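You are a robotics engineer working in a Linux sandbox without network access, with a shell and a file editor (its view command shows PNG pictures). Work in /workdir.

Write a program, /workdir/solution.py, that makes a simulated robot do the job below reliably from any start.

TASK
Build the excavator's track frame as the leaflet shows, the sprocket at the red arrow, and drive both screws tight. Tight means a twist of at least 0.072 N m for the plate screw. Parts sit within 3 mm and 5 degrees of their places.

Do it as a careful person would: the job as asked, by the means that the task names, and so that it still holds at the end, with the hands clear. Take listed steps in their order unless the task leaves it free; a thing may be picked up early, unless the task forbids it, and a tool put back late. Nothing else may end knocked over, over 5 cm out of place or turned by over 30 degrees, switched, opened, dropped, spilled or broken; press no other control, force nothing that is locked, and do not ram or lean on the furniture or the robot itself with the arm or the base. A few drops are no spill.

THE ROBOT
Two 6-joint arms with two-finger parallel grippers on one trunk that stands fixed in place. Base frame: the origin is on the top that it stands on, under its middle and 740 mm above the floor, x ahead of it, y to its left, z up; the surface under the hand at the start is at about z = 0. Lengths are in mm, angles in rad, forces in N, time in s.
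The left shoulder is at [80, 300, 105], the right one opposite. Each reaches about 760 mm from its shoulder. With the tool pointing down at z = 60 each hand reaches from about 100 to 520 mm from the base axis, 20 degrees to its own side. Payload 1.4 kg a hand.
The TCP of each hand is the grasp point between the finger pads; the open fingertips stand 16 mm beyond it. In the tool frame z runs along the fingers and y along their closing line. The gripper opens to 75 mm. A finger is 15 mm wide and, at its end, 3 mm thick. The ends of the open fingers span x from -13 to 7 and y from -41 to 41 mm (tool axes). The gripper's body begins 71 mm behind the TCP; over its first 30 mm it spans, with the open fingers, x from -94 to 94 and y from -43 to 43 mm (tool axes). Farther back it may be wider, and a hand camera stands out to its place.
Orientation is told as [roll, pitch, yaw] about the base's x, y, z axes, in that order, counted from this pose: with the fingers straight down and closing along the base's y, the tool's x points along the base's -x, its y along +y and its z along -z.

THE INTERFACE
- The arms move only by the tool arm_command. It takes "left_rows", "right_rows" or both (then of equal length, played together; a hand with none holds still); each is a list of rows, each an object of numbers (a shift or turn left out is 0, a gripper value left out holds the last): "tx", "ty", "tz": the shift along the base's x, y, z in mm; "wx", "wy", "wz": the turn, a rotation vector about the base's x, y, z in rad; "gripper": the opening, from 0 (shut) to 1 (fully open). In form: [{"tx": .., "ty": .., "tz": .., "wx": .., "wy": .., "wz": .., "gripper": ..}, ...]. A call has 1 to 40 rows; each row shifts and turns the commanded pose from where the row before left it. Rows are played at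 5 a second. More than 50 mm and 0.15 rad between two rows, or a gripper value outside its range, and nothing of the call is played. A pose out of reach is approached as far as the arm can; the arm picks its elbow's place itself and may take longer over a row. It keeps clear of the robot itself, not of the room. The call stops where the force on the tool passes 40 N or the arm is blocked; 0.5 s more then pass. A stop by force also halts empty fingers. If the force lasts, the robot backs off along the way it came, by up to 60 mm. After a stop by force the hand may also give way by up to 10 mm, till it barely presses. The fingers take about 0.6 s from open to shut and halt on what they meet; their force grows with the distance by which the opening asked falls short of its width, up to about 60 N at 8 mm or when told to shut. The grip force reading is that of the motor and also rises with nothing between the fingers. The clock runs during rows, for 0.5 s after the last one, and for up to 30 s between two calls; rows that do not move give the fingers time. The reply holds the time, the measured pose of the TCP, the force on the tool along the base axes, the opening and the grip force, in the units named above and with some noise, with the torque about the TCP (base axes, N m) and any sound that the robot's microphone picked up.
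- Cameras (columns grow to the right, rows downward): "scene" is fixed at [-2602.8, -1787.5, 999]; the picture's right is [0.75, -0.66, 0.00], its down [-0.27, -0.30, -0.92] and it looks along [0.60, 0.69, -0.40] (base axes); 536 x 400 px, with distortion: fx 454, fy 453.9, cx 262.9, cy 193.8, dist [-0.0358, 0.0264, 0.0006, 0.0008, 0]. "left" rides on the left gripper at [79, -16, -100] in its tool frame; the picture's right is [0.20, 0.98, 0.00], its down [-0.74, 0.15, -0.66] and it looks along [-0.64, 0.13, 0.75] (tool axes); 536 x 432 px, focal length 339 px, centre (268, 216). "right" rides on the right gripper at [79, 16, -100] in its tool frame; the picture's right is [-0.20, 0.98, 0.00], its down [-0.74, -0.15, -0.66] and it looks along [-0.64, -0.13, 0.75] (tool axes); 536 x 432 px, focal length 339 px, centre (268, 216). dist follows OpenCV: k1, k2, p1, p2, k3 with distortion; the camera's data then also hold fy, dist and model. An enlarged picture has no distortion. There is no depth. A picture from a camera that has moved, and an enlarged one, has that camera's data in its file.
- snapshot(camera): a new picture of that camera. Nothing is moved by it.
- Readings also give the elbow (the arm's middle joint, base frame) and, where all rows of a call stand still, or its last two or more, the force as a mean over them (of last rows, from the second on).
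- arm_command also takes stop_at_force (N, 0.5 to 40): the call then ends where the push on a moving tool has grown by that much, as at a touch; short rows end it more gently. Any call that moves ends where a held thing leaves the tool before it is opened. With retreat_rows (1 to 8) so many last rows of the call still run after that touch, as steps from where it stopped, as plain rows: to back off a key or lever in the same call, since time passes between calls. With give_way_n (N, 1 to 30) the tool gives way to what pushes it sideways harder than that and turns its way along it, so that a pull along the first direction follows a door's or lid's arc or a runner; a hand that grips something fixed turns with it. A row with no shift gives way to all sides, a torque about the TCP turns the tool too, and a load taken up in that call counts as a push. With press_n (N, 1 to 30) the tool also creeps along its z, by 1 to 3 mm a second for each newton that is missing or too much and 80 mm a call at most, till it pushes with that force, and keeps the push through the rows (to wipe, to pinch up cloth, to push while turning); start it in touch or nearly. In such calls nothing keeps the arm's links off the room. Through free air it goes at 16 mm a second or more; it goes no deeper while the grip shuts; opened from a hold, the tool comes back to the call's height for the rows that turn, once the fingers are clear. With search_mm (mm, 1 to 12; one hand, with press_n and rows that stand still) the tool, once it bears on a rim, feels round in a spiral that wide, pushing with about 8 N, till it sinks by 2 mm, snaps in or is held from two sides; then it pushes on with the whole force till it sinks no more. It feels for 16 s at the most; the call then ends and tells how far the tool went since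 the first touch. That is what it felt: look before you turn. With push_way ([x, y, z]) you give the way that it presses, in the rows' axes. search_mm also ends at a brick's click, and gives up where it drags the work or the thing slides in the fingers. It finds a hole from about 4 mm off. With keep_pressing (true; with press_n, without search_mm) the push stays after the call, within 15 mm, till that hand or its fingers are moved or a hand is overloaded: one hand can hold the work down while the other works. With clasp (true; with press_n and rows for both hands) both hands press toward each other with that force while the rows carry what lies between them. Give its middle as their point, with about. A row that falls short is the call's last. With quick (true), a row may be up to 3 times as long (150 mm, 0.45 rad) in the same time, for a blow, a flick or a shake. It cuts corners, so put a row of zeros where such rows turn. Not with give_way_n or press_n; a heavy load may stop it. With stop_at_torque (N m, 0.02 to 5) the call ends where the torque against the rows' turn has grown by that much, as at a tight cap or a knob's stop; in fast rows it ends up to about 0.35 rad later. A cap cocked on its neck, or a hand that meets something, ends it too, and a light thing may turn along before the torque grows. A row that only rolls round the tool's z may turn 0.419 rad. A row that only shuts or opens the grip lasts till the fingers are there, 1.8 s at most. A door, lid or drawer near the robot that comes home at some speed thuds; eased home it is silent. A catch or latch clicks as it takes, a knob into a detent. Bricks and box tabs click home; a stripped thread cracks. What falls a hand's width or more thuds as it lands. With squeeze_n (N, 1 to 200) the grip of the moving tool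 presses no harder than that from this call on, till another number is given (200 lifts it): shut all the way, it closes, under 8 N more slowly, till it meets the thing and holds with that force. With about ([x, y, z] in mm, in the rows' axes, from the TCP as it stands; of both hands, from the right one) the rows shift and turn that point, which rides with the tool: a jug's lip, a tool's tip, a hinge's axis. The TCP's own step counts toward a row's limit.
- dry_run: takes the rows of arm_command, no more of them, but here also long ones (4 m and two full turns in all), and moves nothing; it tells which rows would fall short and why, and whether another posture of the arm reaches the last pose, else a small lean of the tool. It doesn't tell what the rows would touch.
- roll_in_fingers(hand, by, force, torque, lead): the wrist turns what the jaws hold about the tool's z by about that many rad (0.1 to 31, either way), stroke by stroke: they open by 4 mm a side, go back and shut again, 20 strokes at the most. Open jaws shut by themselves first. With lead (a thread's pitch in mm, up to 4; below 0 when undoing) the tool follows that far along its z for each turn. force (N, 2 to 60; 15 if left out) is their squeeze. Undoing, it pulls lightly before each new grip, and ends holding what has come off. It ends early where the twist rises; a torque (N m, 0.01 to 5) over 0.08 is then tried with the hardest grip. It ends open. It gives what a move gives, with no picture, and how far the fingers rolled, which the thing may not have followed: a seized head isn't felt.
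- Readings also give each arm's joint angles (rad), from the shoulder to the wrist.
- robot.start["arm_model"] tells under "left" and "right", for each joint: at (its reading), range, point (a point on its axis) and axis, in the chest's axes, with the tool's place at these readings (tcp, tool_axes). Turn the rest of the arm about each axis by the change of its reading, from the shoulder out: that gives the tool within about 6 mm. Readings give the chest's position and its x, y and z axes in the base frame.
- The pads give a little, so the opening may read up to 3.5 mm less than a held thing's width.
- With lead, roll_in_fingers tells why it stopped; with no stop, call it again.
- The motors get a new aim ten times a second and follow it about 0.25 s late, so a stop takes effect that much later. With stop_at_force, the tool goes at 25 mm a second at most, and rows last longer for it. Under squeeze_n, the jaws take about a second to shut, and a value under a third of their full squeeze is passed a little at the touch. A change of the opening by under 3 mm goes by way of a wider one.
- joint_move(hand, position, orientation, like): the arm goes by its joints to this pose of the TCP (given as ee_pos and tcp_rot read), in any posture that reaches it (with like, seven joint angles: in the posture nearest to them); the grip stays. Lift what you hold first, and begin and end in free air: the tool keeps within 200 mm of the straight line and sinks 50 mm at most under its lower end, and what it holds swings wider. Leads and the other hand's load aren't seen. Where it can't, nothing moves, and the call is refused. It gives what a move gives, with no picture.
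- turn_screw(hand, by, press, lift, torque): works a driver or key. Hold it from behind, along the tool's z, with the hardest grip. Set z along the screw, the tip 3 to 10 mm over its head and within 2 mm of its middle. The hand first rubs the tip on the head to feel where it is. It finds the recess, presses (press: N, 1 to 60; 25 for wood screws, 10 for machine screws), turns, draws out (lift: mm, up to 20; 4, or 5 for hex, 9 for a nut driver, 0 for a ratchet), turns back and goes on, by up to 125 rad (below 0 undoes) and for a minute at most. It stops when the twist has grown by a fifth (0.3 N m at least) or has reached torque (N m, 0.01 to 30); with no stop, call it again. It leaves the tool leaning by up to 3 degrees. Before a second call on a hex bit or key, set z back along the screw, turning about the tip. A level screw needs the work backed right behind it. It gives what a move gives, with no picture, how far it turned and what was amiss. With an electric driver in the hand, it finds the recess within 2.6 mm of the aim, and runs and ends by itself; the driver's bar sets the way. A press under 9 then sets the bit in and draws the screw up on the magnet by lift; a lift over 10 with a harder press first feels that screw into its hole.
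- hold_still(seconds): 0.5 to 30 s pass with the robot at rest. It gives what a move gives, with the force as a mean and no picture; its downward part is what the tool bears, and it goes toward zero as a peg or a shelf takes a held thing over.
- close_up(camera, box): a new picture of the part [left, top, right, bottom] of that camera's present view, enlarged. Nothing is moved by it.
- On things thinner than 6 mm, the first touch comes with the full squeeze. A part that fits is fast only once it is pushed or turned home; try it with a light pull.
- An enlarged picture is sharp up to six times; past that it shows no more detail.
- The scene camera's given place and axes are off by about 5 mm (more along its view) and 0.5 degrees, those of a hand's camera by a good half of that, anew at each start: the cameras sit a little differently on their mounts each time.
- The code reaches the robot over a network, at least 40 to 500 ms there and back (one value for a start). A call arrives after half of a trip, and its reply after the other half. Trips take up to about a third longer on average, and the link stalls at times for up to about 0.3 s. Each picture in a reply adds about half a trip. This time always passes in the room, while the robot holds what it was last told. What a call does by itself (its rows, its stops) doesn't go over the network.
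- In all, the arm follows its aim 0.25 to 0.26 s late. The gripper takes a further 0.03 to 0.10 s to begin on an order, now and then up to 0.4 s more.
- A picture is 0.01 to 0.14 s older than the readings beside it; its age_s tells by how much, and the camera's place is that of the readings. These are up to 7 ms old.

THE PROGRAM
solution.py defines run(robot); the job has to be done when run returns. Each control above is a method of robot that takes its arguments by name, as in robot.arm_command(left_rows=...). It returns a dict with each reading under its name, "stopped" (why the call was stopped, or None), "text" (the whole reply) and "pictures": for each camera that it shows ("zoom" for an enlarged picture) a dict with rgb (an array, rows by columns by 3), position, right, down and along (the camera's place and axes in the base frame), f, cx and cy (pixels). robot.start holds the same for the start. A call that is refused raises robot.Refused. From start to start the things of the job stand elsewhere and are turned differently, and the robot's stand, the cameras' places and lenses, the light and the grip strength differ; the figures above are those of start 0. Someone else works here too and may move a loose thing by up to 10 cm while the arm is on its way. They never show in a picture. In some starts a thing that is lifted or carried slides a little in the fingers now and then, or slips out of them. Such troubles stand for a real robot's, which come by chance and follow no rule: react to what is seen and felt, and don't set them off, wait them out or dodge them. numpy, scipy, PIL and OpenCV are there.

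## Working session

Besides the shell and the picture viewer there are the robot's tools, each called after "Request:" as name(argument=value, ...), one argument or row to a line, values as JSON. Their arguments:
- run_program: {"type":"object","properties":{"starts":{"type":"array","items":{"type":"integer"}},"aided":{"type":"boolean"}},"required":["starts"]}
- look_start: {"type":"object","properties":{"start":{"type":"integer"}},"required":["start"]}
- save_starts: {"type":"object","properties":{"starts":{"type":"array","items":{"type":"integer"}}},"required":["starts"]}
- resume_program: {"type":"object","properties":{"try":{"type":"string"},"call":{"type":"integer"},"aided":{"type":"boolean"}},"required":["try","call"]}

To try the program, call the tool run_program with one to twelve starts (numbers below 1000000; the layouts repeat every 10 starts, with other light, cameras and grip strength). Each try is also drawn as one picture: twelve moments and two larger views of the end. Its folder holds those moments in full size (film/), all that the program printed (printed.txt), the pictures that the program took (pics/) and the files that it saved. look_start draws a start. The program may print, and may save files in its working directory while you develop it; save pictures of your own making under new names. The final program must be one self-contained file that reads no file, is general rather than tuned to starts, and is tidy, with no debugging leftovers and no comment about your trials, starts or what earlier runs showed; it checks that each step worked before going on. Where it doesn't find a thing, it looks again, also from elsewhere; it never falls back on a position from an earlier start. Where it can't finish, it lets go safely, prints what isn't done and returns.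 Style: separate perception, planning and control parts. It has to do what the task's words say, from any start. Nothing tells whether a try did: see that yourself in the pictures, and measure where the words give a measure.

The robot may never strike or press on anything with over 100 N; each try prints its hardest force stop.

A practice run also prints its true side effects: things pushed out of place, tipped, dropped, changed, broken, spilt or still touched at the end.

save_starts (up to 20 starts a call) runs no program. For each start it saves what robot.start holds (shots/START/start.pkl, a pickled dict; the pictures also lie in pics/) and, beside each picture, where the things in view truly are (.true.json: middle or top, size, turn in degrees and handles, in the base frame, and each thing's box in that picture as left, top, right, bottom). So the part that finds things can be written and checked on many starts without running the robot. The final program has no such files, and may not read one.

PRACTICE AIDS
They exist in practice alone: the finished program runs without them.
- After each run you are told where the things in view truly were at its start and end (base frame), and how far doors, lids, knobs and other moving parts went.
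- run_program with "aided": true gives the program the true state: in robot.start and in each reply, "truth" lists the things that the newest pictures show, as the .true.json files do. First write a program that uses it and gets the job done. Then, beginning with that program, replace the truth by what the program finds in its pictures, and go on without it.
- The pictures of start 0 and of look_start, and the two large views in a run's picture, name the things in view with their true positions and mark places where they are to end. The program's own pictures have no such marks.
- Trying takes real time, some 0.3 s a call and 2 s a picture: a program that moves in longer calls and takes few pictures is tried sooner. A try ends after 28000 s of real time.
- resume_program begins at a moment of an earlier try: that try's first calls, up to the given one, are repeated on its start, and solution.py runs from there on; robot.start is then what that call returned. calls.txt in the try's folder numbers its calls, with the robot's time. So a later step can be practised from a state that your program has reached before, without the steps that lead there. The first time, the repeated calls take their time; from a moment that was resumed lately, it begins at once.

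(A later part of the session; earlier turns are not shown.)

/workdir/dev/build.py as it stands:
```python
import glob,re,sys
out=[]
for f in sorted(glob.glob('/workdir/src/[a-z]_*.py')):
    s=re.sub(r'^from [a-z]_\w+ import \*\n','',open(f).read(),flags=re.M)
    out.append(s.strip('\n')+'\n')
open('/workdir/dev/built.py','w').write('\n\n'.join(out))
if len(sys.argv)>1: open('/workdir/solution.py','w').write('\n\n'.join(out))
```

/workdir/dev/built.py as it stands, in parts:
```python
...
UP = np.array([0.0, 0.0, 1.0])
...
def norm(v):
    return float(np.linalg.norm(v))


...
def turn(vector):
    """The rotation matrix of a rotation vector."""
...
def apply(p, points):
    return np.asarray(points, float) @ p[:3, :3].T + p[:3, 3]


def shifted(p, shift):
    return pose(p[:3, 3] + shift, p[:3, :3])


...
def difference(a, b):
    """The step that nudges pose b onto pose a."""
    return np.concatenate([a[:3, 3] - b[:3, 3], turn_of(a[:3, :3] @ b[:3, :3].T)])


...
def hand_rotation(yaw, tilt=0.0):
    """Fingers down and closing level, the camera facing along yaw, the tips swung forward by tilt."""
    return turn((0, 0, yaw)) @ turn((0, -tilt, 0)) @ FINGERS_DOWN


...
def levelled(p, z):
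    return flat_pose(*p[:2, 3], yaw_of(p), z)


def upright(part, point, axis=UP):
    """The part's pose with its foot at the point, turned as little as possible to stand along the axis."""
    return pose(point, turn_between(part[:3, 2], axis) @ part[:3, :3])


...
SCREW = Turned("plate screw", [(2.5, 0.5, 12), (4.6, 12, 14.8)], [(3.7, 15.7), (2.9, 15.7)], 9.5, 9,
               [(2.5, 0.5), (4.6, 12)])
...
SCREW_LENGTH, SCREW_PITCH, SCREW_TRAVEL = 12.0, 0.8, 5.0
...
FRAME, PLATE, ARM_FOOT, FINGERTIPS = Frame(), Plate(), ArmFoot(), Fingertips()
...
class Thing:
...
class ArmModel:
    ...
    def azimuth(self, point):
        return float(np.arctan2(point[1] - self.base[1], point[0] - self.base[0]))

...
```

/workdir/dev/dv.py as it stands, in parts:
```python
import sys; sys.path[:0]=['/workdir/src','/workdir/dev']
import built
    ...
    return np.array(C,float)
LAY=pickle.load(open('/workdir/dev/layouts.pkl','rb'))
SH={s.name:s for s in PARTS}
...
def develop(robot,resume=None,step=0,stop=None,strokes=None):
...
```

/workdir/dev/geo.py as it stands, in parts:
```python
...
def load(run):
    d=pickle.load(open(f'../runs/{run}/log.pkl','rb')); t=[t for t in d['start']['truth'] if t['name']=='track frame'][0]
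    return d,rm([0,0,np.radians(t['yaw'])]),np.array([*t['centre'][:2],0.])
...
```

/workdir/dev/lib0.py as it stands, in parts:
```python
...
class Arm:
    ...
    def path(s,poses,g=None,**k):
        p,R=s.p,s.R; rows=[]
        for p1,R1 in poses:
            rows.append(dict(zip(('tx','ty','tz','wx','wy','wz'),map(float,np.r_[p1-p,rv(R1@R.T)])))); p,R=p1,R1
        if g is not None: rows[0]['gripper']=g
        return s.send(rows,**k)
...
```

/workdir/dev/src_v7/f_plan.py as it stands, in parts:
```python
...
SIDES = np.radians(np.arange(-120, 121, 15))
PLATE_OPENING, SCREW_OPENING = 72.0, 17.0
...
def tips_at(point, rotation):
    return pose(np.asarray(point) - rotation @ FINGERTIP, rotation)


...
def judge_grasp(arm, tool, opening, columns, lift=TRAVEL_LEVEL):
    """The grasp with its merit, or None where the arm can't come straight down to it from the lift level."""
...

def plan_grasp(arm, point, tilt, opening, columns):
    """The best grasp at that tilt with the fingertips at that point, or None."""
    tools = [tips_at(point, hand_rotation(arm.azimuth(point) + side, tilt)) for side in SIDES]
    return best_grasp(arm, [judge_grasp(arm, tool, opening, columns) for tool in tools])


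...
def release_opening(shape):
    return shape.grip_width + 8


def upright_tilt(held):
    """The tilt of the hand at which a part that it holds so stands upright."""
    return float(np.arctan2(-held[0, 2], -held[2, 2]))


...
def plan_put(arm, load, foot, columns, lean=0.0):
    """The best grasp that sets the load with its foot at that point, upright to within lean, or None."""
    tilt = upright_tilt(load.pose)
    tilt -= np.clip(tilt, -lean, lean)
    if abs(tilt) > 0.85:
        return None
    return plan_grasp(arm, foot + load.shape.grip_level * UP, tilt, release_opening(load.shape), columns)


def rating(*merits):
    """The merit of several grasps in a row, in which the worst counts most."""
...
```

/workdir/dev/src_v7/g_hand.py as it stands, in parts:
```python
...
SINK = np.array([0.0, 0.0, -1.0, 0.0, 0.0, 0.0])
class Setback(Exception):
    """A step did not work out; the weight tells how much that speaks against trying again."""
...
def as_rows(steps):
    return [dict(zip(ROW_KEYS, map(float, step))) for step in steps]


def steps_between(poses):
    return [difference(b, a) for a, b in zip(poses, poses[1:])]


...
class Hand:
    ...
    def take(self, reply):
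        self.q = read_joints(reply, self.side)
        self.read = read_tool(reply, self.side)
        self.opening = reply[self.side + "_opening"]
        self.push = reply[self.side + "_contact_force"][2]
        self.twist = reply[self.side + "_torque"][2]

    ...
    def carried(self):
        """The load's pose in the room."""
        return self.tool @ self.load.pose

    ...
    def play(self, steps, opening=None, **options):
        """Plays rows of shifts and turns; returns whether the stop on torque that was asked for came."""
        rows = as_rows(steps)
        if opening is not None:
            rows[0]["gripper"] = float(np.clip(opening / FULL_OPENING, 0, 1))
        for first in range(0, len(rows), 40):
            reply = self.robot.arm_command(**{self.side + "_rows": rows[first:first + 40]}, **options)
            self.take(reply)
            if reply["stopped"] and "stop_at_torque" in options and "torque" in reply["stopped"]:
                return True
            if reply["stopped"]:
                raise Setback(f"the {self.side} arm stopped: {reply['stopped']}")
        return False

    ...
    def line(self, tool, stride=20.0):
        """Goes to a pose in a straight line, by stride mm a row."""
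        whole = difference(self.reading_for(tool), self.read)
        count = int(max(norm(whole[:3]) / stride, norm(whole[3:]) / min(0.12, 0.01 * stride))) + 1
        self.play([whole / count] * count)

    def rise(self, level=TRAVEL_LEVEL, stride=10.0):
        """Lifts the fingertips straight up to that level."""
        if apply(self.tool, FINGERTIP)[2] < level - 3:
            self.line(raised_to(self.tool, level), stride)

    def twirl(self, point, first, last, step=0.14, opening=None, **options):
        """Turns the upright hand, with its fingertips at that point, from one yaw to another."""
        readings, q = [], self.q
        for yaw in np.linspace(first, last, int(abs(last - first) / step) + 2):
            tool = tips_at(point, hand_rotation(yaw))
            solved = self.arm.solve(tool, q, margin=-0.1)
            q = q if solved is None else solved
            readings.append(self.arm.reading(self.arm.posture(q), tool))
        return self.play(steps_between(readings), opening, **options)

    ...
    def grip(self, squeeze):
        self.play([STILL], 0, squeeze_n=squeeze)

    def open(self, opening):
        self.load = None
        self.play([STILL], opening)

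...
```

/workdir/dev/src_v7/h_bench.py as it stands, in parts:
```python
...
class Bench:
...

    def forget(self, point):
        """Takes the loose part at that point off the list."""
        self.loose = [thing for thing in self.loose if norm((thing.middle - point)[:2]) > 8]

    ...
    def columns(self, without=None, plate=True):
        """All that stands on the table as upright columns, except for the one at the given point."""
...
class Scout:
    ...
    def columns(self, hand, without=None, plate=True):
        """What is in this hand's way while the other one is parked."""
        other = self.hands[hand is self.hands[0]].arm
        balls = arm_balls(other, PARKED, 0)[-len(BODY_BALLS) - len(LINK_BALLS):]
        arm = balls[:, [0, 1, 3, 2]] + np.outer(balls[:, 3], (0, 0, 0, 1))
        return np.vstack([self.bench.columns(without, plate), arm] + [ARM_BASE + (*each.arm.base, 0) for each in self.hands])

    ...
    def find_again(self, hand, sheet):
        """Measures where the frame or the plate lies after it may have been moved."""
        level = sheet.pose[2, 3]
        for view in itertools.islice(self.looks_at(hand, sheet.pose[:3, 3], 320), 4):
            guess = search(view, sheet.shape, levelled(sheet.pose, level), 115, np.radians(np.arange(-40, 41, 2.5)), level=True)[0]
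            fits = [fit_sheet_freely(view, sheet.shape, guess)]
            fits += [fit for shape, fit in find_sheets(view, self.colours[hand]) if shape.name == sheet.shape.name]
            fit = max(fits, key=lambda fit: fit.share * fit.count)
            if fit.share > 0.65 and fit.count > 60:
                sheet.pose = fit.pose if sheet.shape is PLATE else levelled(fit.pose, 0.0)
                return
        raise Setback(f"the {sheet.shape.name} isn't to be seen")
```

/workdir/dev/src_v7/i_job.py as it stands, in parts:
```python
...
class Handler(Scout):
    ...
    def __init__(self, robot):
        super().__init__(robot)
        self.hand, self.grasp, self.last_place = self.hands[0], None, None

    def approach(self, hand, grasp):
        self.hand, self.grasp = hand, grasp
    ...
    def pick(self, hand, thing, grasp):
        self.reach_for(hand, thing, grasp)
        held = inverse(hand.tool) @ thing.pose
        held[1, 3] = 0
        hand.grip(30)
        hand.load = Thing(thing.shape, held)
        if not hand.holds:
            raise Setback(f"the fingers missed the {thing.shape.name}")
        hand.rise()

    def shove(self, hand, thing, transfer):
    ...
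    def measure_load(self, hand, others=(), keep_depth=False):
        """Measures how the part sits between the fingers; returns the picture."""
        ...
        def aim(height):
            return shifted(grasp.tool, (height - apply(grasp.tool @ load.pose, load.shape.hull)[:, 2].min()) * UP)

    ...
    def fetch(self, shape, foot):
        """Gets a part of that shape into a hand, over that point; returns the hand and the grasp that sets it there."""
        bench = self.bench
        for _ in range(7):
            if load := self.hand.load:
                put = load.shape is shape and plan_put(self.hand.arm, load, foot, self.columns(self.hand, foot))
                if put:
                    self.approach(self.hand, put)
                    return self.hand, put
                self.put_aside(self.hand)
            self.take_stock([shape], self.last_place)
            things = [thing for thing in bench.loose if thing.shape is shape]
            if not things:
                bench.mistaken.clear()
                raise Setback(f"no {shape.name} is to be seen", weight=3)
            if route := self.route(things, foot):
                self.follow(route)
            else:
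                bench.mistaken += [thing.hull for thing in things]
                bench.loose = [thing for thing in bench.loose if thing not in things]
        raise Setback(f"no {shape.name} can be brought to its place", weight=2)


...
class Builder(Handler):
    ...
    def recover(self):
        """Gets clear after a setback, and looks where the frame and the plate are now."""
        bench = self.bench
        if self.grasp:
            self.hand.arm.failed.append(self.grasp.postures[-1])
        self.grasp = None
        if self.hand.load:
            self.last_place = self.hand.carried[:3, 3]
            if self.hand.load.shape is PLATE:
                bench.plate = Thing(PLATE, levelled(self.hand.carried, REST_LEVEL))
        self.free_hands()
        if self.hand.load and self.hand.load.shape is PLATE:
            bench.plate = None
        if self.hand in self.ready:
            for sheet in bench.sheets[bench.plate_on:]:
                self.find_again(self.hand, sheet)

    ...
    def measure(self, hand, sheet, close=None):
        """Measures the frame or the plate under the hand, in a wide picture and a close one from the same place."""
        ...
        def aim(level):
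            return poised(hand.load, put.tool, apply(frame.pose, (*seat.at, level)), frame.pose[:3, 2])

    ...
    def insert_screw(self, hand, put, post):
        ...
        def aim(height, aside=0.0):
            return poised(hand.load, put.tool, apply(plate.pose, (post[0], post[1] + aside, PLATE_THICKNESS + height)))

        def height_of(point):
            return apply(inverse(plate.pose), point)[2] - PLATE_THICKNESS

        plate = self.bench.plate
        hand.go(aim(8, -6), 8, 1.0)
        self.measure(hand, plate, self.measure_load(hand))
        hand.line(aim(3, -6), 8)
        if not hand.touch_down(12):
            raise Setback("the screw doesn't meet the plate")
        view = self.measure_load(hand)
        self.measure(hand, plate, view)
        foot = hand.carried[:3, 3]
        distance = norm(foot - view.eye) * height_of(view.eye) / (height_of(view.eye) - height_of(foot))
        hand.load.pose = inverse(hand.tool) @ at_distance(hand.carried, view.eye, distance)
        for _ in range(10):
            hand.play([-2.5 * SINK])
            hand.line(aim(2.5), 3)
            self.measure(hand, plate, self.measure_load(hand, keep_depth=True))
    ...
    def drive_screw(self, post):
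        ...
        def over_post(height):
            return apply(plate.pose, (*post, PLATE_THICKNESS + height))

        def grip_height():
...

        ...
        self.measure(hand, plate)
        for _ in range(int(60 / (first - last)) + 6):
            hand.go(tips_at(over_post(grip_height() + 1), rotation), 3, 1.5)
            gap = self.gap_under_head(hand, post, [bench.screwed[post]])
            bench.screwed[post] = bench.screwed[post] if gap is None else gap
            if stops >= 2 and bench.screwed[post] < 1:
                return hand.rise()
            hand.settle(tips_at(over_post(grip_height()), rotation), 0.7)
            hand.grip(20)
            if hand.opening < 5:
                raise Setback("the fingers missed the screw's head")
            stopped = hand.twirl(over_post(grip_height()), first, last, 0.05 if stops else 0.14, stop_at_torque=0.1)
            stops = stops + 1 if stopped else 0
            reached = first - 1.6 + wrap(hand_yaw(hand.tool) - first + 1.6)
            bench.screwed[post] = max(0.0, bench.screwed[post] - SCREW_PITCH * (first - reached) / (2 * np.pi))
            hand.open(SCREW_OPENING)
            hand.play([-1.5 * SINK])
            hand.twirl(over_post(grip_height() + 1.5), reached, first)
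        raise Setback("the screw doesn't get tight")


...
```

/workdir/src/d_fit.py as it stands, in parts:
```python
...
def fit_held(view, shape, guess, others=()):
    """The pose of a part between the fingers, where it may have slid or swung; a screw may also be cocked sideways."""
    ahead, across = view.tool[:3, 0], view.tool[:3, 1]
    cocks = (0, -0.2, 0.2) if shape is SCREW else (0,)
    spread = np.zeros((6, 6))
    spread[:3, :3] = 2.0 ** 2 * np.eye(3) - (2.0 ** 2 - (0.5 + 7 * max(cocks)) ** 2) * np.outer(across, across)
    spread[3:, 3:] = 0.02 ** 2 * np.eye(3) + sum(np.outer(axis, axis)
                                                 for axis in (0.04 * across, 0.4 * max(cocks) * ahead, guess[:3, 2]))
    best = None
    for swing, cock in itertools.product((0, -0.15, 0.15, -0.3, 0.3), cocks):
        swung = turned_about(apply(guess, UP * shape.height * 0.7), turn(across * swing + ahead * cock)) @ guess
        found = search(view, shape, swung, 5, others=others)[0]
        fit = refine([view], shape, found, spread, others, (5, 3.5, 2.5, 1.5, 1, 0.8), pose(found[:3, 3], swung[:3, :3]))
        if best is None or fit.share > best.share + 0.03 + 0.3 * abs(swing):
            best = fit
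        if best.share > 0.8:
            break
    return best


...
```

```bash
cd /workdir/src; python - <<'E'
import re
def sub(f,a,b,n=1):
    s=open(f).read(); assert s.count(a)>=1,(f,a); assert n!=1 or s.count(a)==1,(f,a,s.count(a)); open(f,'w').write(s.replace(a,b))
sub('d_fit.py','0.03 + 0.3 * abs(swing)','0.03 + 0.15 * abs(swing)')
sub('g_hand.py','''def steps_between(poses):''','''def in_limits(steps):
    """The steps, each split evenly into rows that the robot accepts."""
    counts = [int(max(norm(step[:3]) / 49, norm(step[3:]) / 0.149)) + 1 for step in steps]
    return [step / count for step, count in zip(steps, counts) for _ in range(count)]


def steps_between(poses):''')
sub('g_hand.py','''        rows = as_rows(steps)
''','''        rows = as_rows(in_limits(steps))
''')
sub('g_hand.py','''            reply = self.robot.arm_command(**{self.side + "_rows": rows[first:first + 40]}, **options)
            self.take(reply)
''','''            try:
                reply = self.robot.arm_command(**{self.side + "_rows": rows[first:first + 40]}, **options)
            except self.robot.Refused as refusal:
                raise Setback(f"the {self.side} arm refused a move: {refusal}") from refusal
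            self.take(reply)
''')
sub('f_plan.py','''def plan_grasp(arm, point, tilt, opening, columns):
    """The best grasp at that tilt with the fingertips at that point, or None."""
    tools = [tips_at(point, hand_rotation(arm.azimuth(point) + side, tilt)) for side in SIDES]
''','''def plan_grasp(arm, point, tilt, opening, columns, roll=0.0):
    """The best grasp at that tilt and sideways roll with the fingertips at that point, or None."""
    tools = [tips_at(point, hand_rotation(arm.azimuth(point) + side, tilt) @ turn((roll, 0, 0))) for side in SIDES]
''')
sub('f_plan.py','''def upright_tilt(held):
    """The tilt of the hand at which a part that it holds so stands upright."""
    return float(np.arctan2(-held[0, 2], -held[2, 2]))
''','''def upright_angles(held):
    """The tilt and the roll of the hand at which a part that it holds so stands upright."""
    return np.arctan2(-held[:2, 2], -held[2, 2])
''')
sub('f_plan.py','''    tilt = upright_tilt(load.pose)
''','''    tilt, roll = upright_angles(load.pose)
''')
sub('f_plan.py','''release_opening(load.shape), columns)


def rating''','''release_opening(load.shape), columns, roll)


def rating''')
sub('i_job.py','''        self.hand, self.grasp, self.last_place = self.hands[0], None, None
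''','''        self.hand, self.grasp, self.last_place = self.hands[0], None, None
        self.setbacks_with_load = 0
''')
sub('i_job.py','''        hand.grip(30)
        hand.load = Thing(thing.shape, held)
        if not hand.holds:
            raise Setback(f"the fingers missed the {thing.shape.name}")
        hand.rise()
''','''        hand.grip(55 if thing.shape is SCREW else 30)
        hand.load, self.setbacks_with_load = Thing(thing.shape, held), 0
        if not hand.holds:
            raise Setback(f"the fingers missed the {thing.shape.name}")
        if thing.shape is SCREW and not thing.lies:
            hand.draw_out(SCREW_LENGTH)
        hand.rise()
''')
sub('g_hand.py','''    def twirl(self''','''    def draw_out(self, height):
        """Lifts by that much in short steps, steering by the readings so as not to wedge the load in its hole."""
        target = shifted(self.read, height * UP)
        for _ in range(int(height)):
            step = 0.7 * difference(target, self.read)
            if step[2] < 1:
                break
            self.play([np.r_[np.clip(step[:2], -1.5, 1.5), 2.0, step[3:]]])

    def twirl(self''')
sub('i_job.py','''                put = load.shape is shape and plan_put(self.hand.arm, load, foot, self.columns(self.hand, foot))
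                if put:
''','''                usable = load.shape is shape and self.setbacks_with_load < 3
                if put := usable and plan_put(self.hand.arm, load, foot, self.columns(self.hand, foot)):
''')
sub('i_job.py','''            self.last_place = self.hand.carried[:3, 3]
            if self.hand.load.shape is PLATE:
''','''            self.last_place = self.hand.carried[:3, 3]
            self.setbacks_with_load += 1
            if self.hand.load.shape is PLATE:
''')
sub('i_job.py','''        self.measure(hand, plate, self.measure_load(hand))
        hand.line(aim(3, -6), 8)
''','''        self.measure(hand, plate, self.measure_load(hand))
        if not judge_grasp(hand.arm, aim(0), SCREW_OPENING, self.columns(hand, apply(plate.pose, (*post, 0))), 55):
            raise Setback("the screw sits too crooked between the fingers")
        hand.line(aim(3, -6), 8)
''')
sub('i_job.py','''            hand.grip(20)
''','''            if hand.push > 5:
                hand.play([-SINK])
            hand.grip(42)
''')
sub('i_job.py','''            hand.play([-1.5 * SINK])
            hand.twirl(over_post(grip_height() + 1.5), reached, first)
''','''            hand.play([-3 * SINK])
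            hand.twirl(over_post(grip_height() + 3), reached, first)
''')
sub('h_bench.py','''    def forget(self, point):''','''    def note(self, sheet, place):
        """Notes where the frame or the plate lies; once the plate is on, the frame goes with it."""
        sheet.pose = place
        if self.plate_on:
            self.frame.pose = levelled(place, 0.0)

    def forget(self, point):''')
sub('h_bench.py','''                sheet.pose = fit.pose if sheet.shape is PLATE else levelled(fit.pose, 0.0)
                return
''','''                return self.bench.note(sheet, fit.pose if sheet.shape is PLATE else levelled(fit.pose, 0.0))
''')
sub('i_job.py','''        sheet.pose = fit.pose
        if self.bench.plate_on:
            self.bench.frame.pose = levelled(fit.pose, 0.0)
''','''        self.bench.note(sheet, fit.pose)
''')
E
grep -n upright_tilt *.py ../dev/dv.py; cd ../dev; python build.py; cat t_tr.py; cat ../solution.py
```

```text
from dv import *
d=loadrun(sys.argv[1]); a,b=int(sys.argv[2]),int(sys.argv[3])
for t in d['trace']:
    if a<=t['pic']<=b: print(t['pic'],t['by'][:6].ljust(6),'cmd',t['cmd'][:3].round(1),(np.degrees(t['cmd'][3:])).round(1),'did',t['did'][:3].round(1),'pt',t['pt'].round(1),'F',t['F'])
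import sys; sys.path.insert(0,'/workdir/dev')
from dv import *
def run(robot):
    develop(robot)
```

```bash
cd /workdir/runs; grep -n "== 13" -A14 046_start23/printed.txt | cut -c1-260; ls 046_start23 | head -30; tail -5 046_start23/calls.txt | cut -c1-300; nproc; free -g
```

```text
212:== 13 setting screw 2 call 962 sim 800.8 real 1387
213-    route DIRECT 13 right [ 482. -325.   20.] lies False pick q [ 0.05  0.72  1.2   1.26  1.6  -1.18] yaw 72 gap 8 merit 15+12 tilt 0.00 put q [ 1.16 -0.11  2.22  1.06  1.59 -0.01] gap 4 at [ 129. -130.   53.]
214-[160]    fit_lying plate screw [ 482.  -321.9   11. ] lean 0.1 yaw 0.0 share 0.68 n 90
215-[161]    fit_lying plate screw [ 482.3 -321.2   10.5] lean 0.1 yaw 0.1 share 0.64 n 86
216-    lower left -0.7 miss [-0.2  0.2  0.7] F 1.5
217-    grip opening 8.2
218-[162]    fit_held plate screw moved [ 4.1 -1.1  0.4] lean 9.1 share 0.53 n 47
219-Setback in setting screw 2: the plate screw isn't seen between the fingers
220-[163]    find_again [ 164.5 -121.4   29.1] lean 2.1 yaw 177.5
221-[164]    fit_held plate screw moved [2.4 0.2 1.2] lean 9.8 share 0.59 n 48
222-[165]    fit_lying side plate [ 164.6 -121.3   29.2] lean 1.7 yaw 177.7 share 0.86 n 223
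223-[166]    fit_held plate screw moved [ 2.8 -1.  -0.5] lean 15.7 share 0.63 n 53
224-[167]    fit_lying side plate [ 164.7 -121.5   28.9] lean 1.4 yaw 177.6 share 0.93 n 212
225-[168]    fit_held plate screw moved [3.7 0.8 0.6] lean 10.8 share 0.57 n 51
226-[169]    fit_lying side plate [ 165.2 -121.7   29.3] lean 1.5 yaw 177.5 share 0.91 n 225
calls.txt
ck_0.pkl
ck_1.pkl
ck_10.pkl
ck_11.pkl
ck_12.pkl
ck_13.pkl
ck_2.pkl
ck_3.pkl
ck_4.pkl
ck_5.pkl
ck_6.pkl
ck_7.pkl
ck_8.pkl
ck_9.pkl
film
film.png
log.pkl
pics
printed.txt
solution.py
1022 842.6 s snapshot
1023 843.5 s arm_command
1024 846.0 s arm_command
1025 846.1 s close_up
1026 846.2 s snapshot
2
               total        used        free      shared  buff/cache   available
Mem:               3           0           3           0           0           3
Swap:              0           0           0
```

```bash
cd /workdir/dev; cat > traced.py <<'E'
# one self-contained file: the program plus the tracing of dv.py
b=open('/workdir/dev/built.py').read(); d=open('/workdir/dev/dv.py').read()
d=d.replace("import sys; sys.path[:0]=['/workdir/src','/workdir/dev']","import sys").replace("LAY=pickle.load(open('/workdir/dev/layouts.pkl','rb'))","")
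open('/workdir/solution.py','w').write(f'''import sys, types
for name, text in (("built", {b!r}), ("dv", {d!r})):
    sys.modules[name] = types.ModuleType(name)
    exec(compile(text, name + ".py", "exec"), sys.modules[name].__dict__)
def run(robot):
    sys.modules["dv"].develop(robot)
''')
E
python build.py; python traced.py; cd /tmp; python -c "
import sys; sys.path.insert(0,'/workdir'); import solution; print(sys.modules['dv'].Builder)"
```

```text
<class 'built.Builder'>
```

Request:
run_program(
  starts=[31,32,33,34,35,36,37,38,39,40],
  aided=false,
)

```text
start 31: the program ran to its end; ended at 1532 s after 1342 calls; force stops 0; side effects: none; picture: runs/047_start31/film.png
truly, at the start (base frame, mm): track frame middle [286.0, -166.0, 18.0], turned -48.0 degrees; idler wheel middle [367.0, -391.0, 10.0], turned 122.0 degrees; track roller middle [502.0, -364.0, 12.0], turned -162.0 degrees; side plate middle [393.0, -31.0, 16.0], turned -55.0 degrees; plate screw middle [545.0, -101.0, 8.0], turned -57.0 degrees; plate screw middle [465.0, -228.0, 8.0], turned 77.0 degrees; box of shims middle [326.0, 393.0, 25.0], turned -43.0 degrees; screw block middle [513.0, -187.0, 10.0], turned -45.0 degrees; box of track bolts middle [225.0, 483.0, 29.0], turned -44.0 degrees; way bar (green end pushed in: it drives in; red: o middle [637.0, -254.0, 108.0], slid to 5.0 (shut -5.0, open 5.0); electric cross screwdriver middle [640.0, -250.0, 159.0], turned -28.0 degrees; electric cross screwdriver shaft middle [640.0, -249.0, 55.0], turned to -0.0 degrees (shut 0.0, open 360.0); tool block middle [677.0, -268.0, 35.0], turned -28.0 degrees; cross screwdriver middle [714.0, -287.0, 101.0], turned -28.0 degrees; track frame leaflet middle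 [571.0, 96.0, 133.0], turned -44.0 degrees
truly, at the end (base frame, mm): track frame middle [286.0, -166.0, 18.0], turned -48.0 degrees; idler wheel middle [366.0, -257.0, 18.0], turned 101.0 degrees; side plate middle [286.0, -166.0, 31.0], turned -48.0 degrees; plate screw middle [273.0, -137.0, 29.0], turned 29.0 degrees; box of track bolts middle [225.0, 483.0, 29.0], turned -44.0 degrees; box of shims middle [326.0, 393.0, 25.0], turned -43.0 degrees
truly, parts that move: way bar (green end pushed in: it drives in; red: o slides from -5 (shut) to 5 (open) mm: 5 at the start, 5 to 5 on the way, 5 at the end; electric cross screwdriver shaft turns from 0 (shut) to 360 (open) degrees: -0 at the start, -0 to -0 on the way, -0 at the end
5 yaw -47.4 share 0.87 n 145
    fit_on_pin plate screw off [-0.2  0.2  0.3] lean 1.5 share 0.72 n 63
    twirl stop False twist 0.08 opening 7.7
[222][223]    fit_lying side plate [ 285.4 -164.9   29.9] lean 0.5 yaw -47.3 share 0.89 n 148
    fit_on_pin plate screw off [-0.2  0.2 -0. ] lean 1.3 share 0.73 n 63
  ! right 1475.3 stopped in row 23 (right hand): the torque grew by the amount asked; the commanded pose is now the measured one ['stopped in row 23 (right hand): the torque grew by the amount asked; the commanded pose is now the measured one']
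    twirl stop True twist -0.06 opening 7.7
[224][225]    fit_lying side plate [ 285.3 -164.7   29.7] lean 0.5 yaw -47.4 share 0.90 n 150
    fit_on_pin plate screw off [-0.2  0.2 -0.4] lean 1.4 share 0.78 n 67
  ! right 1487.3 stopped in row 3 (right hand): the torque grew by the amount asked; the commanded pose is now the measured one ['stopped in row 3 (right hand): the torque grew by the amount asked; the commanded pose is now the measured one']
    twirl stop True twist -0.08 opening 7.7
[226][227]    fit_lying side plate [ 285.6 -164.7   29.7] lean 0.5 yaw -47.4 share 0.91 n 148
    fit_on_pin plate screw off [-0.2  0.3 -0.5] lean 1.4 share 0.66 n 57
== 16 trying screw 1 once more call 1304 sim 1493.3 real 2290
    plan_stroke 3.30
[228]    fit_lying side plate [ 285.5 -165.    29.8] lean 0.5 yaw -47.6 share 0.95 n 125
[229][230]    fit_lying side plate [ 285.7 -165.4   29.7] lean 0.5 yaw -47.6 share 0.85 n 128
    fit_on_pin plate screw off [-0.2  0.1 -0.4] lean 1.5 share 0.73 n 63
  ! right 1507.2 stopped in row 3 (right hand): the torque grew by the amount asked; the commanded pose is now the measured one ['stopped in row 3 (right hand): the torque grew by the amount asked; the commanded pose is now the measured one']
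    twirl stop True twist -0.1 opening 7.7
[231][232]    fit_lying side plate [ 285.9 -165.7   29.7] lean 0.6 yaw -47.6 share 0.87 n 129
    fit_on_pin plate screw off [-0.1  0.2 -0.3] lean 1.4 share 0.70 n 60
  ! right 1515.9 stopped in row 3 (right hand): the torque grew by the amount asked; the commanded pose is now the measured one ['stopped in row 3 (right hand): the torque grew by the amount asked; the commanded pose is now the measured one']
    twirl stop True twist -0.07 opening 7.7
[233][234]    fit_lying side plate [ 285.5 -164.7   30. ] lean 0.6 yaw -47.3 share 0.86 n 131
    fit_on_pin plate screw off [-0.2  0.2 -0.4] lean 1.5 share 0.72 n 62
UNDONE [] sim 1531.4 real 2347

start 32: the program ran to its end; ended at 1723 s after 1502 calls; force stops 0; side effects: none; picture: runs/047_start32/film.png
truly, at the start (base frame, mm): track frame middle [301.0, -142.0, 18.0], turned 141.0 degrees; axle bush middle [282.0, 185.0, 12.0], turned 131.0 degrees; idler wheel middle [571.0, -475.0, 10.0], turned 10.0 degrees; track roller middle [320.0, -441.0, 12.0], turned 144.0 degrees; track roller middle [374.0, -396.0, 12.0], turned -57.0 degrees; side plate middle [355.0, -63.0, 16.0], turned -45.0 degrees; plate screw middle [449.0, -193.0, 8.0], turned 60.0 degrees; box of shims middle [326.0, 393.0, 25.0], turned -43.0 degrees; screw block middle [513.0, -187.0, 10.0], turned -45.0 degrees; box of track bolts middle [225.0, 483.0, 29.0], turned -44.0 degrees; way bar (green end pushed in: it drives in; red: o middle [628.0, -284.0, 108.0], slid to 5.0 (shut -5.0, open 5.0); electric cross screwdriver middle [629.0, -280.0, 159.0], turned -19.0 degrees; electric cross screwdriver shaft middle [629.0, -279.0, 55.0], turned to -0.0 degrees (shut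 0.0, open 360.0); tool block middle [669.0, -292.0, 35.0], turned -19.0 degrees; cross screwdriver middle [708.0, -306.0, 101.0], turned -19.0 degrees; track frame leaflet middle [610.0, 49.0, 133.0], turned -45.0 degrees
truly, at the end (base frame, mm): track frame middle [299.0, -143.0, 18.0], turned 140.0 degrees; axle bush middle [206.0, -63.0, 17.0], turned -42.0 degrees; drive sprocket middle [394.0, -218.0, 18.0], turned 53.0 degrees; track roller middle [330.0, -141.0, 17.0], turned -127.0 degrees; side plate middle [299.0, -143.0, 31.0], turned 140.0 degrees; plate screw middle [316.0, -170.0, 29.0], turned 0.0 degrees; box of track bolts middle [225.0, 483.0, 29.0], turned -44.0 degrees; box of shims middle [326.0, 393.0, 25.0], turned -43.0 degrees
truly, parts that move: way bar (green end pushed in: it drives in; red: o slides from -5 (shut) to 5 (open) mm: 5 at the start, 5 to 5 on the way, 5 at the end; electric cross screwdriver shaft turns from 0 (shut) to 360 (open) degrees: -0 at the start, -0 to -0 on the way, -0 at the end
5 yaw 140.6 share 0.82 n 125
    fit_on_pin plate screw off [ 0.1  0.3 -1. ] lean 1.8 share 0.74 n 64
    twirl stop False twist 0.08 opening 7.5
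[226][227]    fit_lying side plate [ 299.6 -142.7   30.4] lean 1.5 yaw 141.1 share 0.72 n 108
    fit_on_pin plate screw off [ 0.3  0.5 -1.3] lean 2.4 share 0.77 n 66
  ! right 1665.6 stopped in row 23 (right hand): the torque grew by the amount asked; the commanded pose is now the measured one ['stopped in row 23 (right hand): the torque grew by the amount asked; the commanded pose is now the measured one']
    twirl stop True twist -0.04 opening 7.4
[228][229]    fit_lying side plate [ 299.  -141.8   30.3] lean 1.3 yaw 140.7 share 0.75 n 116
    fit_on_pin plate screw off [ 0.   0.3 -1.5] lean 1.7 share 0.79 n 66
  ! right 1681.5 stopped in row 3 (right hand): the torque grew by the amount asked; the commanded pose is now the measured one ['stopped in row 3 (right hand): the torque grew by the amount asked; the commanded pose is now the measured one']
    twirl stop True twist -0.08 opening 7.4
[230][231]    fit_lying side plate [ 299.3 -142.2   30.2] lean 1.2 yaw 140.6 share 0.81 n 122
    fit_on_pin plate screw off [ 0.1  0.3 -1.5] lean 1.5 share 0.76 n 64
== 16 trying screw 1 once more call 1468 sim 1687.6 real 2549
    plan_stroke 3.30
[232]    fit_lying side plate [ 299.  -142.3   30.1] lean 1.0 yaw 140.6 share 0.87 n 155
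[233][234]    fit_lying side plate [ 299.4 -142.9   30. ] lean 0.7 yaw 140.5 share 0.83 n 167
    fit_on_pin plate screw off [ 0.3  0.4 -1.1] lean 1.6 share 0.77 n 66
  ! right 1698.3 stopped in row 3 (right hand): the torque grew by the amount asked; the commanded pose is now the measured one ['stopped in row 3 (right hand): the torque grew by the amount asked; the commanded pose is now the measured one']
    twirl stop True twist -0.1 opening 7.7
[235][236]    fit_lying side plate [ 299.3 -143.    30.1] lean 0.6 yaw 140.5 share 0.85 n 171
    fit_on_pin plate screw off [ 0.1  0.3 -0.9] lean 1.6 share 0.78 n 67
  ! right 1708.3 stopped in row 3 (right hand): the torque grew by the amount asked; the commanded pose is now the measured one ['stopped in row 3 (right hand): the torque grew by the amount asked; the commanded pose is now the measured one']
    twirl stop True twist -0.08 opening 7.5
[237][238]    fit_lying side plate [ 299.1 -142.9   29.9] lean 0.5 yaw 140.5 share 0.85 n 175
    fit_on_pin plate screw off [ 0.2  0.3 -0.9] lean 1.6 share 0.80 n 69
UNDONE [] sim 1722.8 real 2601

start 33: the program ran to its end; ended at 1961 s after 1636 calls; force stops 0; side effects: none; picture: runs/047_start33/film.png
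truly, at the start (base frame, mm): track frame middle [165.0, -121.0, 18.0], turned 178.0 degrees; axle bush middle [425.0, 212.0, 12.0], turned 149.0 degrees; idler wheel middle [245.0, -333.0, 10.0], turned -88.0 degrees; track roller middle [343.0, 252.0, 12.0], turned 120.0 degrees; track roller middle [453.0, 110.0, 12.0], turned -39.0 degrees; side plate middle [443.0, -76.0, 16.0], turned -84.0 degrees; plate screw middle [482.0, -324.0, 20.0], turned -88.0 degrees; screw block middle [482.0, -304.0, 10.0], turned -88.0 degrees; electric cross screwdriver middle [506.0, -421.0, 159.0], turned -73.0 degrees; tool block middle [520.0, -461.0, 35.0], turned -73.0 degrees; cross screwdriver middle [532.0, -500.0, 101.0], turned -73.0 degrees; plate rest middle [443.0, -76.0, 7.0], turned -84.0 degrees; box of track bolts middle [700.0, 383.0, 29.0], turned -89.0 degrees; box of shims middle [708.0, 247.0, 25.0], turned -88.0 degrees; track frame leaflet middle [664.0, -97.0, 133.0], turned -86.0 degrees
truly, at the end (base frame, mm): track frame middle [167.0, -118.0, 18.0], turned 177.0 degrees; axle bush middle [45.0, -110.0, 17.0], turned 76.0 degrees; idler wheel middle [45.0, -111.0, 18.0], turned -88.0 degrees; side plate middle [167.0, -118.0, 31.0], turned 177.0 degrees; plate screw middle [196.0, -130.0, 29.0], turned 142.0 degrees; electric cross screwdriver middle [506.0, -421.0, 159.0], turned -73.0 degrees; way bar (green end pushed in: it drives in; red: o middle [502.0, -423.0, 108.0], slid to 5.0 (shut -5.0, open 5.0); cross screwdriver middle [532.0, -500.0, 101.0], turned -73.0 degrees; electric cross screwdriver shaft middle [507.0, -421.0, 55.0], turned to -0.0 degrees (shut 0.0, open 360.0); tool block middle [520.0, -461.0, 35.0], turned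 -73.0 degrees; screw block middle [482.0, -304.0, 10.0], turned -88.0 degrees
truly, parts that move: way bar (green end pushed in: it drives in; red: o slides from -5 (shut) to 5 (open) mm: 5 at the start, 5 to 5 on the way, 5 at the end; electric cross screwdriver shaft turns from 0 (shut) to 360 (open) degrees: -0 at the start, -0 to -0 on the way, -0 at the end
aw 177.5 share 0.86 n 117
    fit_on_pin plate screw off [-0.2  0.1 -0.4] lean 1.7 share 0.84 n 72
    twirl stop False twist 0.05 opening 7.8
[234][235]    fit_lying side plate [ 165.  -118.    29.7] lean 0.3 yaw 177.4 share 0.87 n 117
    fit_on_pin plate screw off [-0.2  0.1 -0.5] lean 1.5 share 0.80 n 69
  ! right 1879.8 stopped in row 24 (right hand): the torque grew by the amount asked; the commanded pose is now the measured one ['stopped in row 24 (right hand): the torque grew by the amount asked; the commanded pose is now the measured one']
    twirl stop True twist -0.08 opening 7.8
[236][237]    fit_lying side plate [ 165.2 -117.6   29.5] lean 0.2 yaw 177.3 share 0.87 n 116
    fit_on_pin plate screw off [-0.3  0.  -0.7] lean 1.5 share 0.83 n 71
  ! right 1896.6 stopped in row 3 (right hand): the torque grew by the amount asked; the commanded pose is now the measured one ['stopped in row 3 (right hand): the torque grew by the amount asked; the commanded pose is now the measured one']
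    twirl stop True twist -0.02 opening 7.5
[238][239]    fit_lying side plate [ 165.3 -117.7   29.3] lean 0.2 yaw 177.2 share 0.83 n 112
    fit_on_pin plate screw off [-0.2  0.  -0.8] lean 1.6 share 0.84 n 72
== 16 trying screw 1 once more call 1570 sim 1903.4 real 2579
    plan_stroke 3.30
[240]    fit_lying side plate [ 165.3 -117.8   29.4] lean 0.2 yaw 177.2 share 0.87 n 152
[241][242]    fit_lying side plate [ 166.1 -118.2   29.1] lean 0.3 yaw 177.0 share 0.80 n 146
    fit_on_pin plate screw off [-0.2  0.1 -0.7] lean 1.4 share 0.83 n 71
  ! right 1928.9 stopped in row 3 (right hand): the torque grew by the amount asked; the commanded pose is now the measured one ['stopped in row 3 (right hand): the torque grew by the amount asked; the commanded pose is now the measured one']
    twirl stop True twist -0.04 opening 7.8
[243][244]    fit_lying side plate [ 166.3 -117.9   29.2] lean 0.3 yaw 177.1 share 0.84 n 156
    fit_on_pin plate screw off [-0.1  0.1 -0.7] lean 1.6 share 0.84 n 72
  ! right 1942.8 stopped in row 10 (right hand): the torque grew by the amount asked; the commanded pose is now the measured one ['stopped in row 10 (right hand): the torque grew by the amount asked; the commanded pose is now the measured one']
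    twirl stop True twist -0.02 opening 7.8
[245][246]    fit_lying side plate [ 165.7 -117.5   29.2] lean 0.3 yaw 177.2 share 0.81 n 150
    fit_on_pin plate screw off [-0.2  0.1 -0.8] lean 1.6 share 0.86 n 74
UNDONE [] sim 1961.3 real 2680

start 34: the program ran to its end; ended at 1432 s after 1446 calls; force stops 0; side effects: none; picture: runs/047_start34/film.png
truly, at the start (base frame, mm): track frame middle [286.0, -125.0, 18.0], turned -86.0 degrees; idler wheel middle [160.0, -406.0, 10.0], turned -133.0 degrees; track roller middle [502.0, 137.0, 12.0], turned 169.0 degrees; track roller middle [373.0, -136.0, 12.0], turned 15.0 degrees; side plate middle [445.0, -31.0, 16.0], turned -89.0 degrees; plate screw middle [502.0, -187.0, 8.0], turned -64.0 degrees; plate screw middle [370.0, -253.0, 8.0], turned 21.0 degrees; screw block middle [430.0, -295.0, 10.0], turned -90.0 degrees; way bar (green end pushed in: it drives in; red: o middle [422.0, -425.0, 108.0], slid to 5.0 (shut -5.0, open 5.0); electric cross screwdriver middle [427.0, -427.0, 159.0], turned -109.0 degrees; electric cross screwdriver shaft middle [427.0, -427.0, 55.0], turned to -0.0 degrees (shut 0.0, open 360.0); tool block middle [414.0, -467.0, 35.0], turned -109.0 degrees; cross screwdriver middle [401.0, -506.0, 101.0], turned -109.0 degrees; box of track bolts middle [700.0, 383.0, 29.0], turned -89.0 degrees; box of shims middle [708.0, 247.0, 25.0], turned -88.0 degrees; track frame leaflet middle [647.0, -58.0, 133.0], turned -88.0 degrees
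truly, at the end (base frame, mm): track frame middle [285.0, -125.0, 18.0], turned -86.0 degrees; drive sprocket middle [275.0, -3.0, 18.0], turned 124.0 degrees; idler wheel middle [292.0, -246.0, 18.0], turned -133.0 degrees; track roller middle [266.0, -149.0, 17.0], turned 100.0 degrees; track roller middle [519.0, 115.0, 12.0], turned -133.0 degrees; track roller middle [260.0, -57.0, 17.0], turned 67.0 degrees; track roller middle [263.0, -103.0, 17.0], turned -48.0 degrees; carrier roller middle [201.0, -39.0, 12.0], turned 22.0 degrees; carrier roller middle [331.0, -294.0, 12.0], turned -148.0 degrees; side plate middle [445.0, -31.0, 16.0], turned -89.0 degrees; plate screw middle [370.0, -253.0, 8.0], turned 21.0 degrees; cross screwdriver middle [401.0, -506.0, 101.0], turned -109.0 degrees; electric cross screwdriver middle [427.0, -427.0, 159.0], turned -109.0 degrees; way bar (green end pushed in: it drives in; red: o middle [422.0, -425.0, 108.0], slid to 5.0 (shut -5.0, open 5.0); electric cross screwdriver shaft middle [427.0, -427.0, 55.0], turned to -0.0 degrees (shut 0.0, open 360.0); tool block middle [414.0, -467.0, 35.0], turned -109.0 degrees
truly, parts that move: way bar (green end pushed in: it drives in; red: o slides from -5 (shut) to 5 (open) mm: 5 at the start, 5 to 5 on the way, 5 at the end; electric cross screwdriver shaft turns from 0 (shut) to 360 (open) degrees: -0 at the start, -0 to -0 on the way, -0 at the end
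   identify none at [526. 131.  10.]
[320][321]    identify none at [ 410. -255.   10.]
[322]    identify none at [-63. -77.  10.]
[323][324]    identify none at [185. 498.  10.]
[325][326]    identify none at [467.  79.  10.]
[327][328]    identify none at [ 431. -277.   10.]
[329]    identify plate screw [686.2 202.3  12. ] lean 0.0 yaw 0.0
[330]    identify none at [720. 197.  10.]
[331]    identify none at [ 449. -248.   10.]
[332][333]    identify plate screw [644.5 490.9   2.4] lean 79.5 yaw 89.2
[334]    identify plate screw [657.8 490.9   2.4] lean 79.6 yaw 89.3
[335]    identify plate screw [677.5 490.6   2.4] lean 79.6 yaw 90.9
[336][337]    identify none at [438. 521.  10.]
[338]    identify none at [371. 507.  10.]
[339]    identify none at [672. 291.  10.]
[340]    identify none at [321. 497.  10.]
[341]    identify none at [480. 560.  10.]
[342][343][344][345]    identify none at [ 454. -259.   10.]
[346][347]    identify none at [674. 268.  10.]
[348]    identify none at [666. 356.  10.]
[349]    identify none at [-59. -75.  10.]
[350]    identify none at [661. 408.  10.]
[351]    identify none at [ -55. -111.   10.]
[352][353]    identify none at [-59.  80.  10.]
[354][355]    identify none at [ 435. -274.   10.]
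[356]    identify none at [ 438. -583.   10.]
[357]    identify none at [ 472. -632.   10.]
[358]    identify none at [ 554. -723.   10.]
[359]    identify none at [ 449. -325.   10.]
[360]    identify none at [ 318. -256.   10.]
[361][362]    identify none at [ 432. -280.   10.]
[363]    identify none at [ 435. -324.   10.]
[364]    identify none at [ 498. -554.   10.]
[365][366][367][368]    identify none at [ 432. -284.   10.]
[369]    identify none at [ 435. -320.   10.]
[370][371]    identify none at [ 431. -314.   10.]
[372][373]    identify none at [ 436. -306.   10.]
[374]    identify none at [ 434. -329.   10.]
[375]    identify none at [ 474. -572.   10.]
[376][377]    identify none at [ 510. -513.   10.]
[378]    identify none at [ 627. -397.   10.]
[379]    identify none at [ 192. -723.   10.]
[380]    identify none at [ 448. -551.   10.]
[381]    identify none at [ 364. -532.   10.]
[382]Setback in fitting part 8 (track roller): no track roller is to be seen
UNDONE ['fitting part 8 (track roller)', 'fitting part 9 (carrier roller)', 'fitting part 10 (carrier roller)', 'laying the side plate on', 'setting screw 1', 'setting screw 2', 'driving screw 1', 'driving screw 2', 'trying screw 1 once more'] sim 1431.7 real 1586

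start 35: the program ran to its end; ended at 2413 s after 2207 calls; force stops 0; side effects: none; picture: runs/047_start35/film.png
truly, at the start (base frame, mm): track frame middle [35.0, -124.0, 18.0], turned 175.0 degrees; side plate middle [265.0, -63.0, 16.0], turned -93.0 degrees; plate screw middle [348.0, -279.0, 8.0], turned 124.0 degrees; plate screw middle [355.0, -380.0, 8.0], turned 179.0 degrees; track frame leaflet middle [499.0, -153.0, 133.0], turned -96.0 degrees; screw block middle [280.0, -295.0, 10.0], turned -90.0 degrees; box of shims middle [558.0, 247.0, 25.0], turned -88.0 degrees; box of track bolts middle [550.0, 383.0, 29.0], turned -89.0 degrees; electric cross screwdriver middle [207.0, -445.0, 159.0], turned -65.0 degrees; tool block middle [225.0, -482.0, 35.0], turned -65.0 degrees; cross screwdriver middle [243.0, -520.0, 101.0], turned -65.0 degrees
truly, at the end (base frame, mm): track frame middle [34.0, -124.0, 18.0], turned 175.0 degrees; axle bush middle [-87.0, -111.0, 17.0], turned 64.0 degrees; axle bush middle [156.0, -133.0, 17.0], turned 87.0 degrees; idler wheel middle [-88.0, -111.0, 18.0], turned -112.0 degrees; carrier roller middle [179.0, -49.0, 12.0], turned -147.0 degrees; carrier roller middle [197.0, -101.0, 12.0], turned -174.0 degrees; side plate middle [265.0, -63.0, 16.0], turned -93.0 degrees; plate screw middle [348.0, -279.0, 8.0], turned 124.0 degrees; plate screw middle [355.0, -380.0, 8.0], turned 179.0 degrees; electric cross screwdriver middle [207.0, -445.0, 159.0], turned -65.0 degrees; cross screwdriver middle [243.0, -520.0, 101.0], turned -65.0 degrees; tool block middle [225.0, -482.0, 35.0], turned -65.0 degrees; screw block middle [280.0, -295.0, 10.0], turned -90.0 degrees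; box of track bolts middle [550.0, 383.0, 29.0], turned -89.0 degrees
truly, parts that move: way bar (green end pushed in: it drives in; red: o slides from -5 (shut) to 5 (open) mm: 5 at the start, 5 to 5 on the way, 5 at the end
  identify none at [301.  14.  10.]
[482]    identify none at [ 209. -100.   10.]
[483][484]    identify none at [ 285. -294.   10.]
[485]    identify none at [ 262. -267.   10.]
[486]    identify none at [ 302. -328.   10.]
[487]    identify none at [ 305. -259.   10.]
[488][489]    identify none at [ 417. -324.   10.]
[490]    identify none at [ 277. -302.   10.]
[491]    identify none at [ 479. -348.   10.]
[492]    identify none at [ 261. -258.   10.]
[493]    identify none at [ 388. -284.   10.]
[494][495]    identify none at [ 132. -722.   10.]
[496][497]    identify none at [ 248. -475.   10.]
[498]    identify none at [ 231. -427.   10.]
[499]    identify none at [ 220. -395.   10.]
[500]    identify none at [ 277. -510.   10.]
[501][502][503]    identify none at [ 218. -399.   10.]
[504]    identify none at [ 277. -298.   10.]
[505]    identify none at [ 385. -311.   10.]
[506]    identify none at [412. -31.  10.]
[507]    identify none at [ 259. -248.   10.]
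[508]    identify none at [-204.  119.   10.]
[509]    identify none at [ 170. -102.   10.]
[510]    identify none at [42. 44. 10.]
[511][512]    identify none at [643. 115.  10.]
[513]    identify none at [ 169. -102.   10.]
[514][515]    identify none at [294.  41.  10.]
[516]    identify none at [ 171. -101.   10.]
[517][518]    identify none at [293.  43.  10.]
[519]    identify plate screw [410.3 -72.3   2.3] lean 79.5 yaw -4.5
[520]    identify none at [298. -18.  10.]
[521][522][523]    identify none at [168. 498.  10.]
[524][525]    identify none at [ 280. -285.   10.]
[526]    identify none at [430.  27.  10.]
[527]    identify none at [ 264. -250.   10.]
[528]    identify none at [294.  42.  10.]
[529]    identify none at [ 171. -102.   10.]
[530]    identify none at [ 294. -116.   10.]
[531]    identify none at [298. -45.  10.]
[532]    identify none at [300.  -9.  10.]
[533]    identify none at [ 281. -175.   10.]
[534]    identify none at [209. -90.  10.]
[535][536][537][538]    identify none at [576. 437.  10.]
[539][540]    identify none at [377. 511.  10.]
[541]    identify none at [329. 500.  10.]
[542]    identify none at [643. 205.  10.]
[543]Setback in fitting part 8 (track roller): no track roller is to be seen
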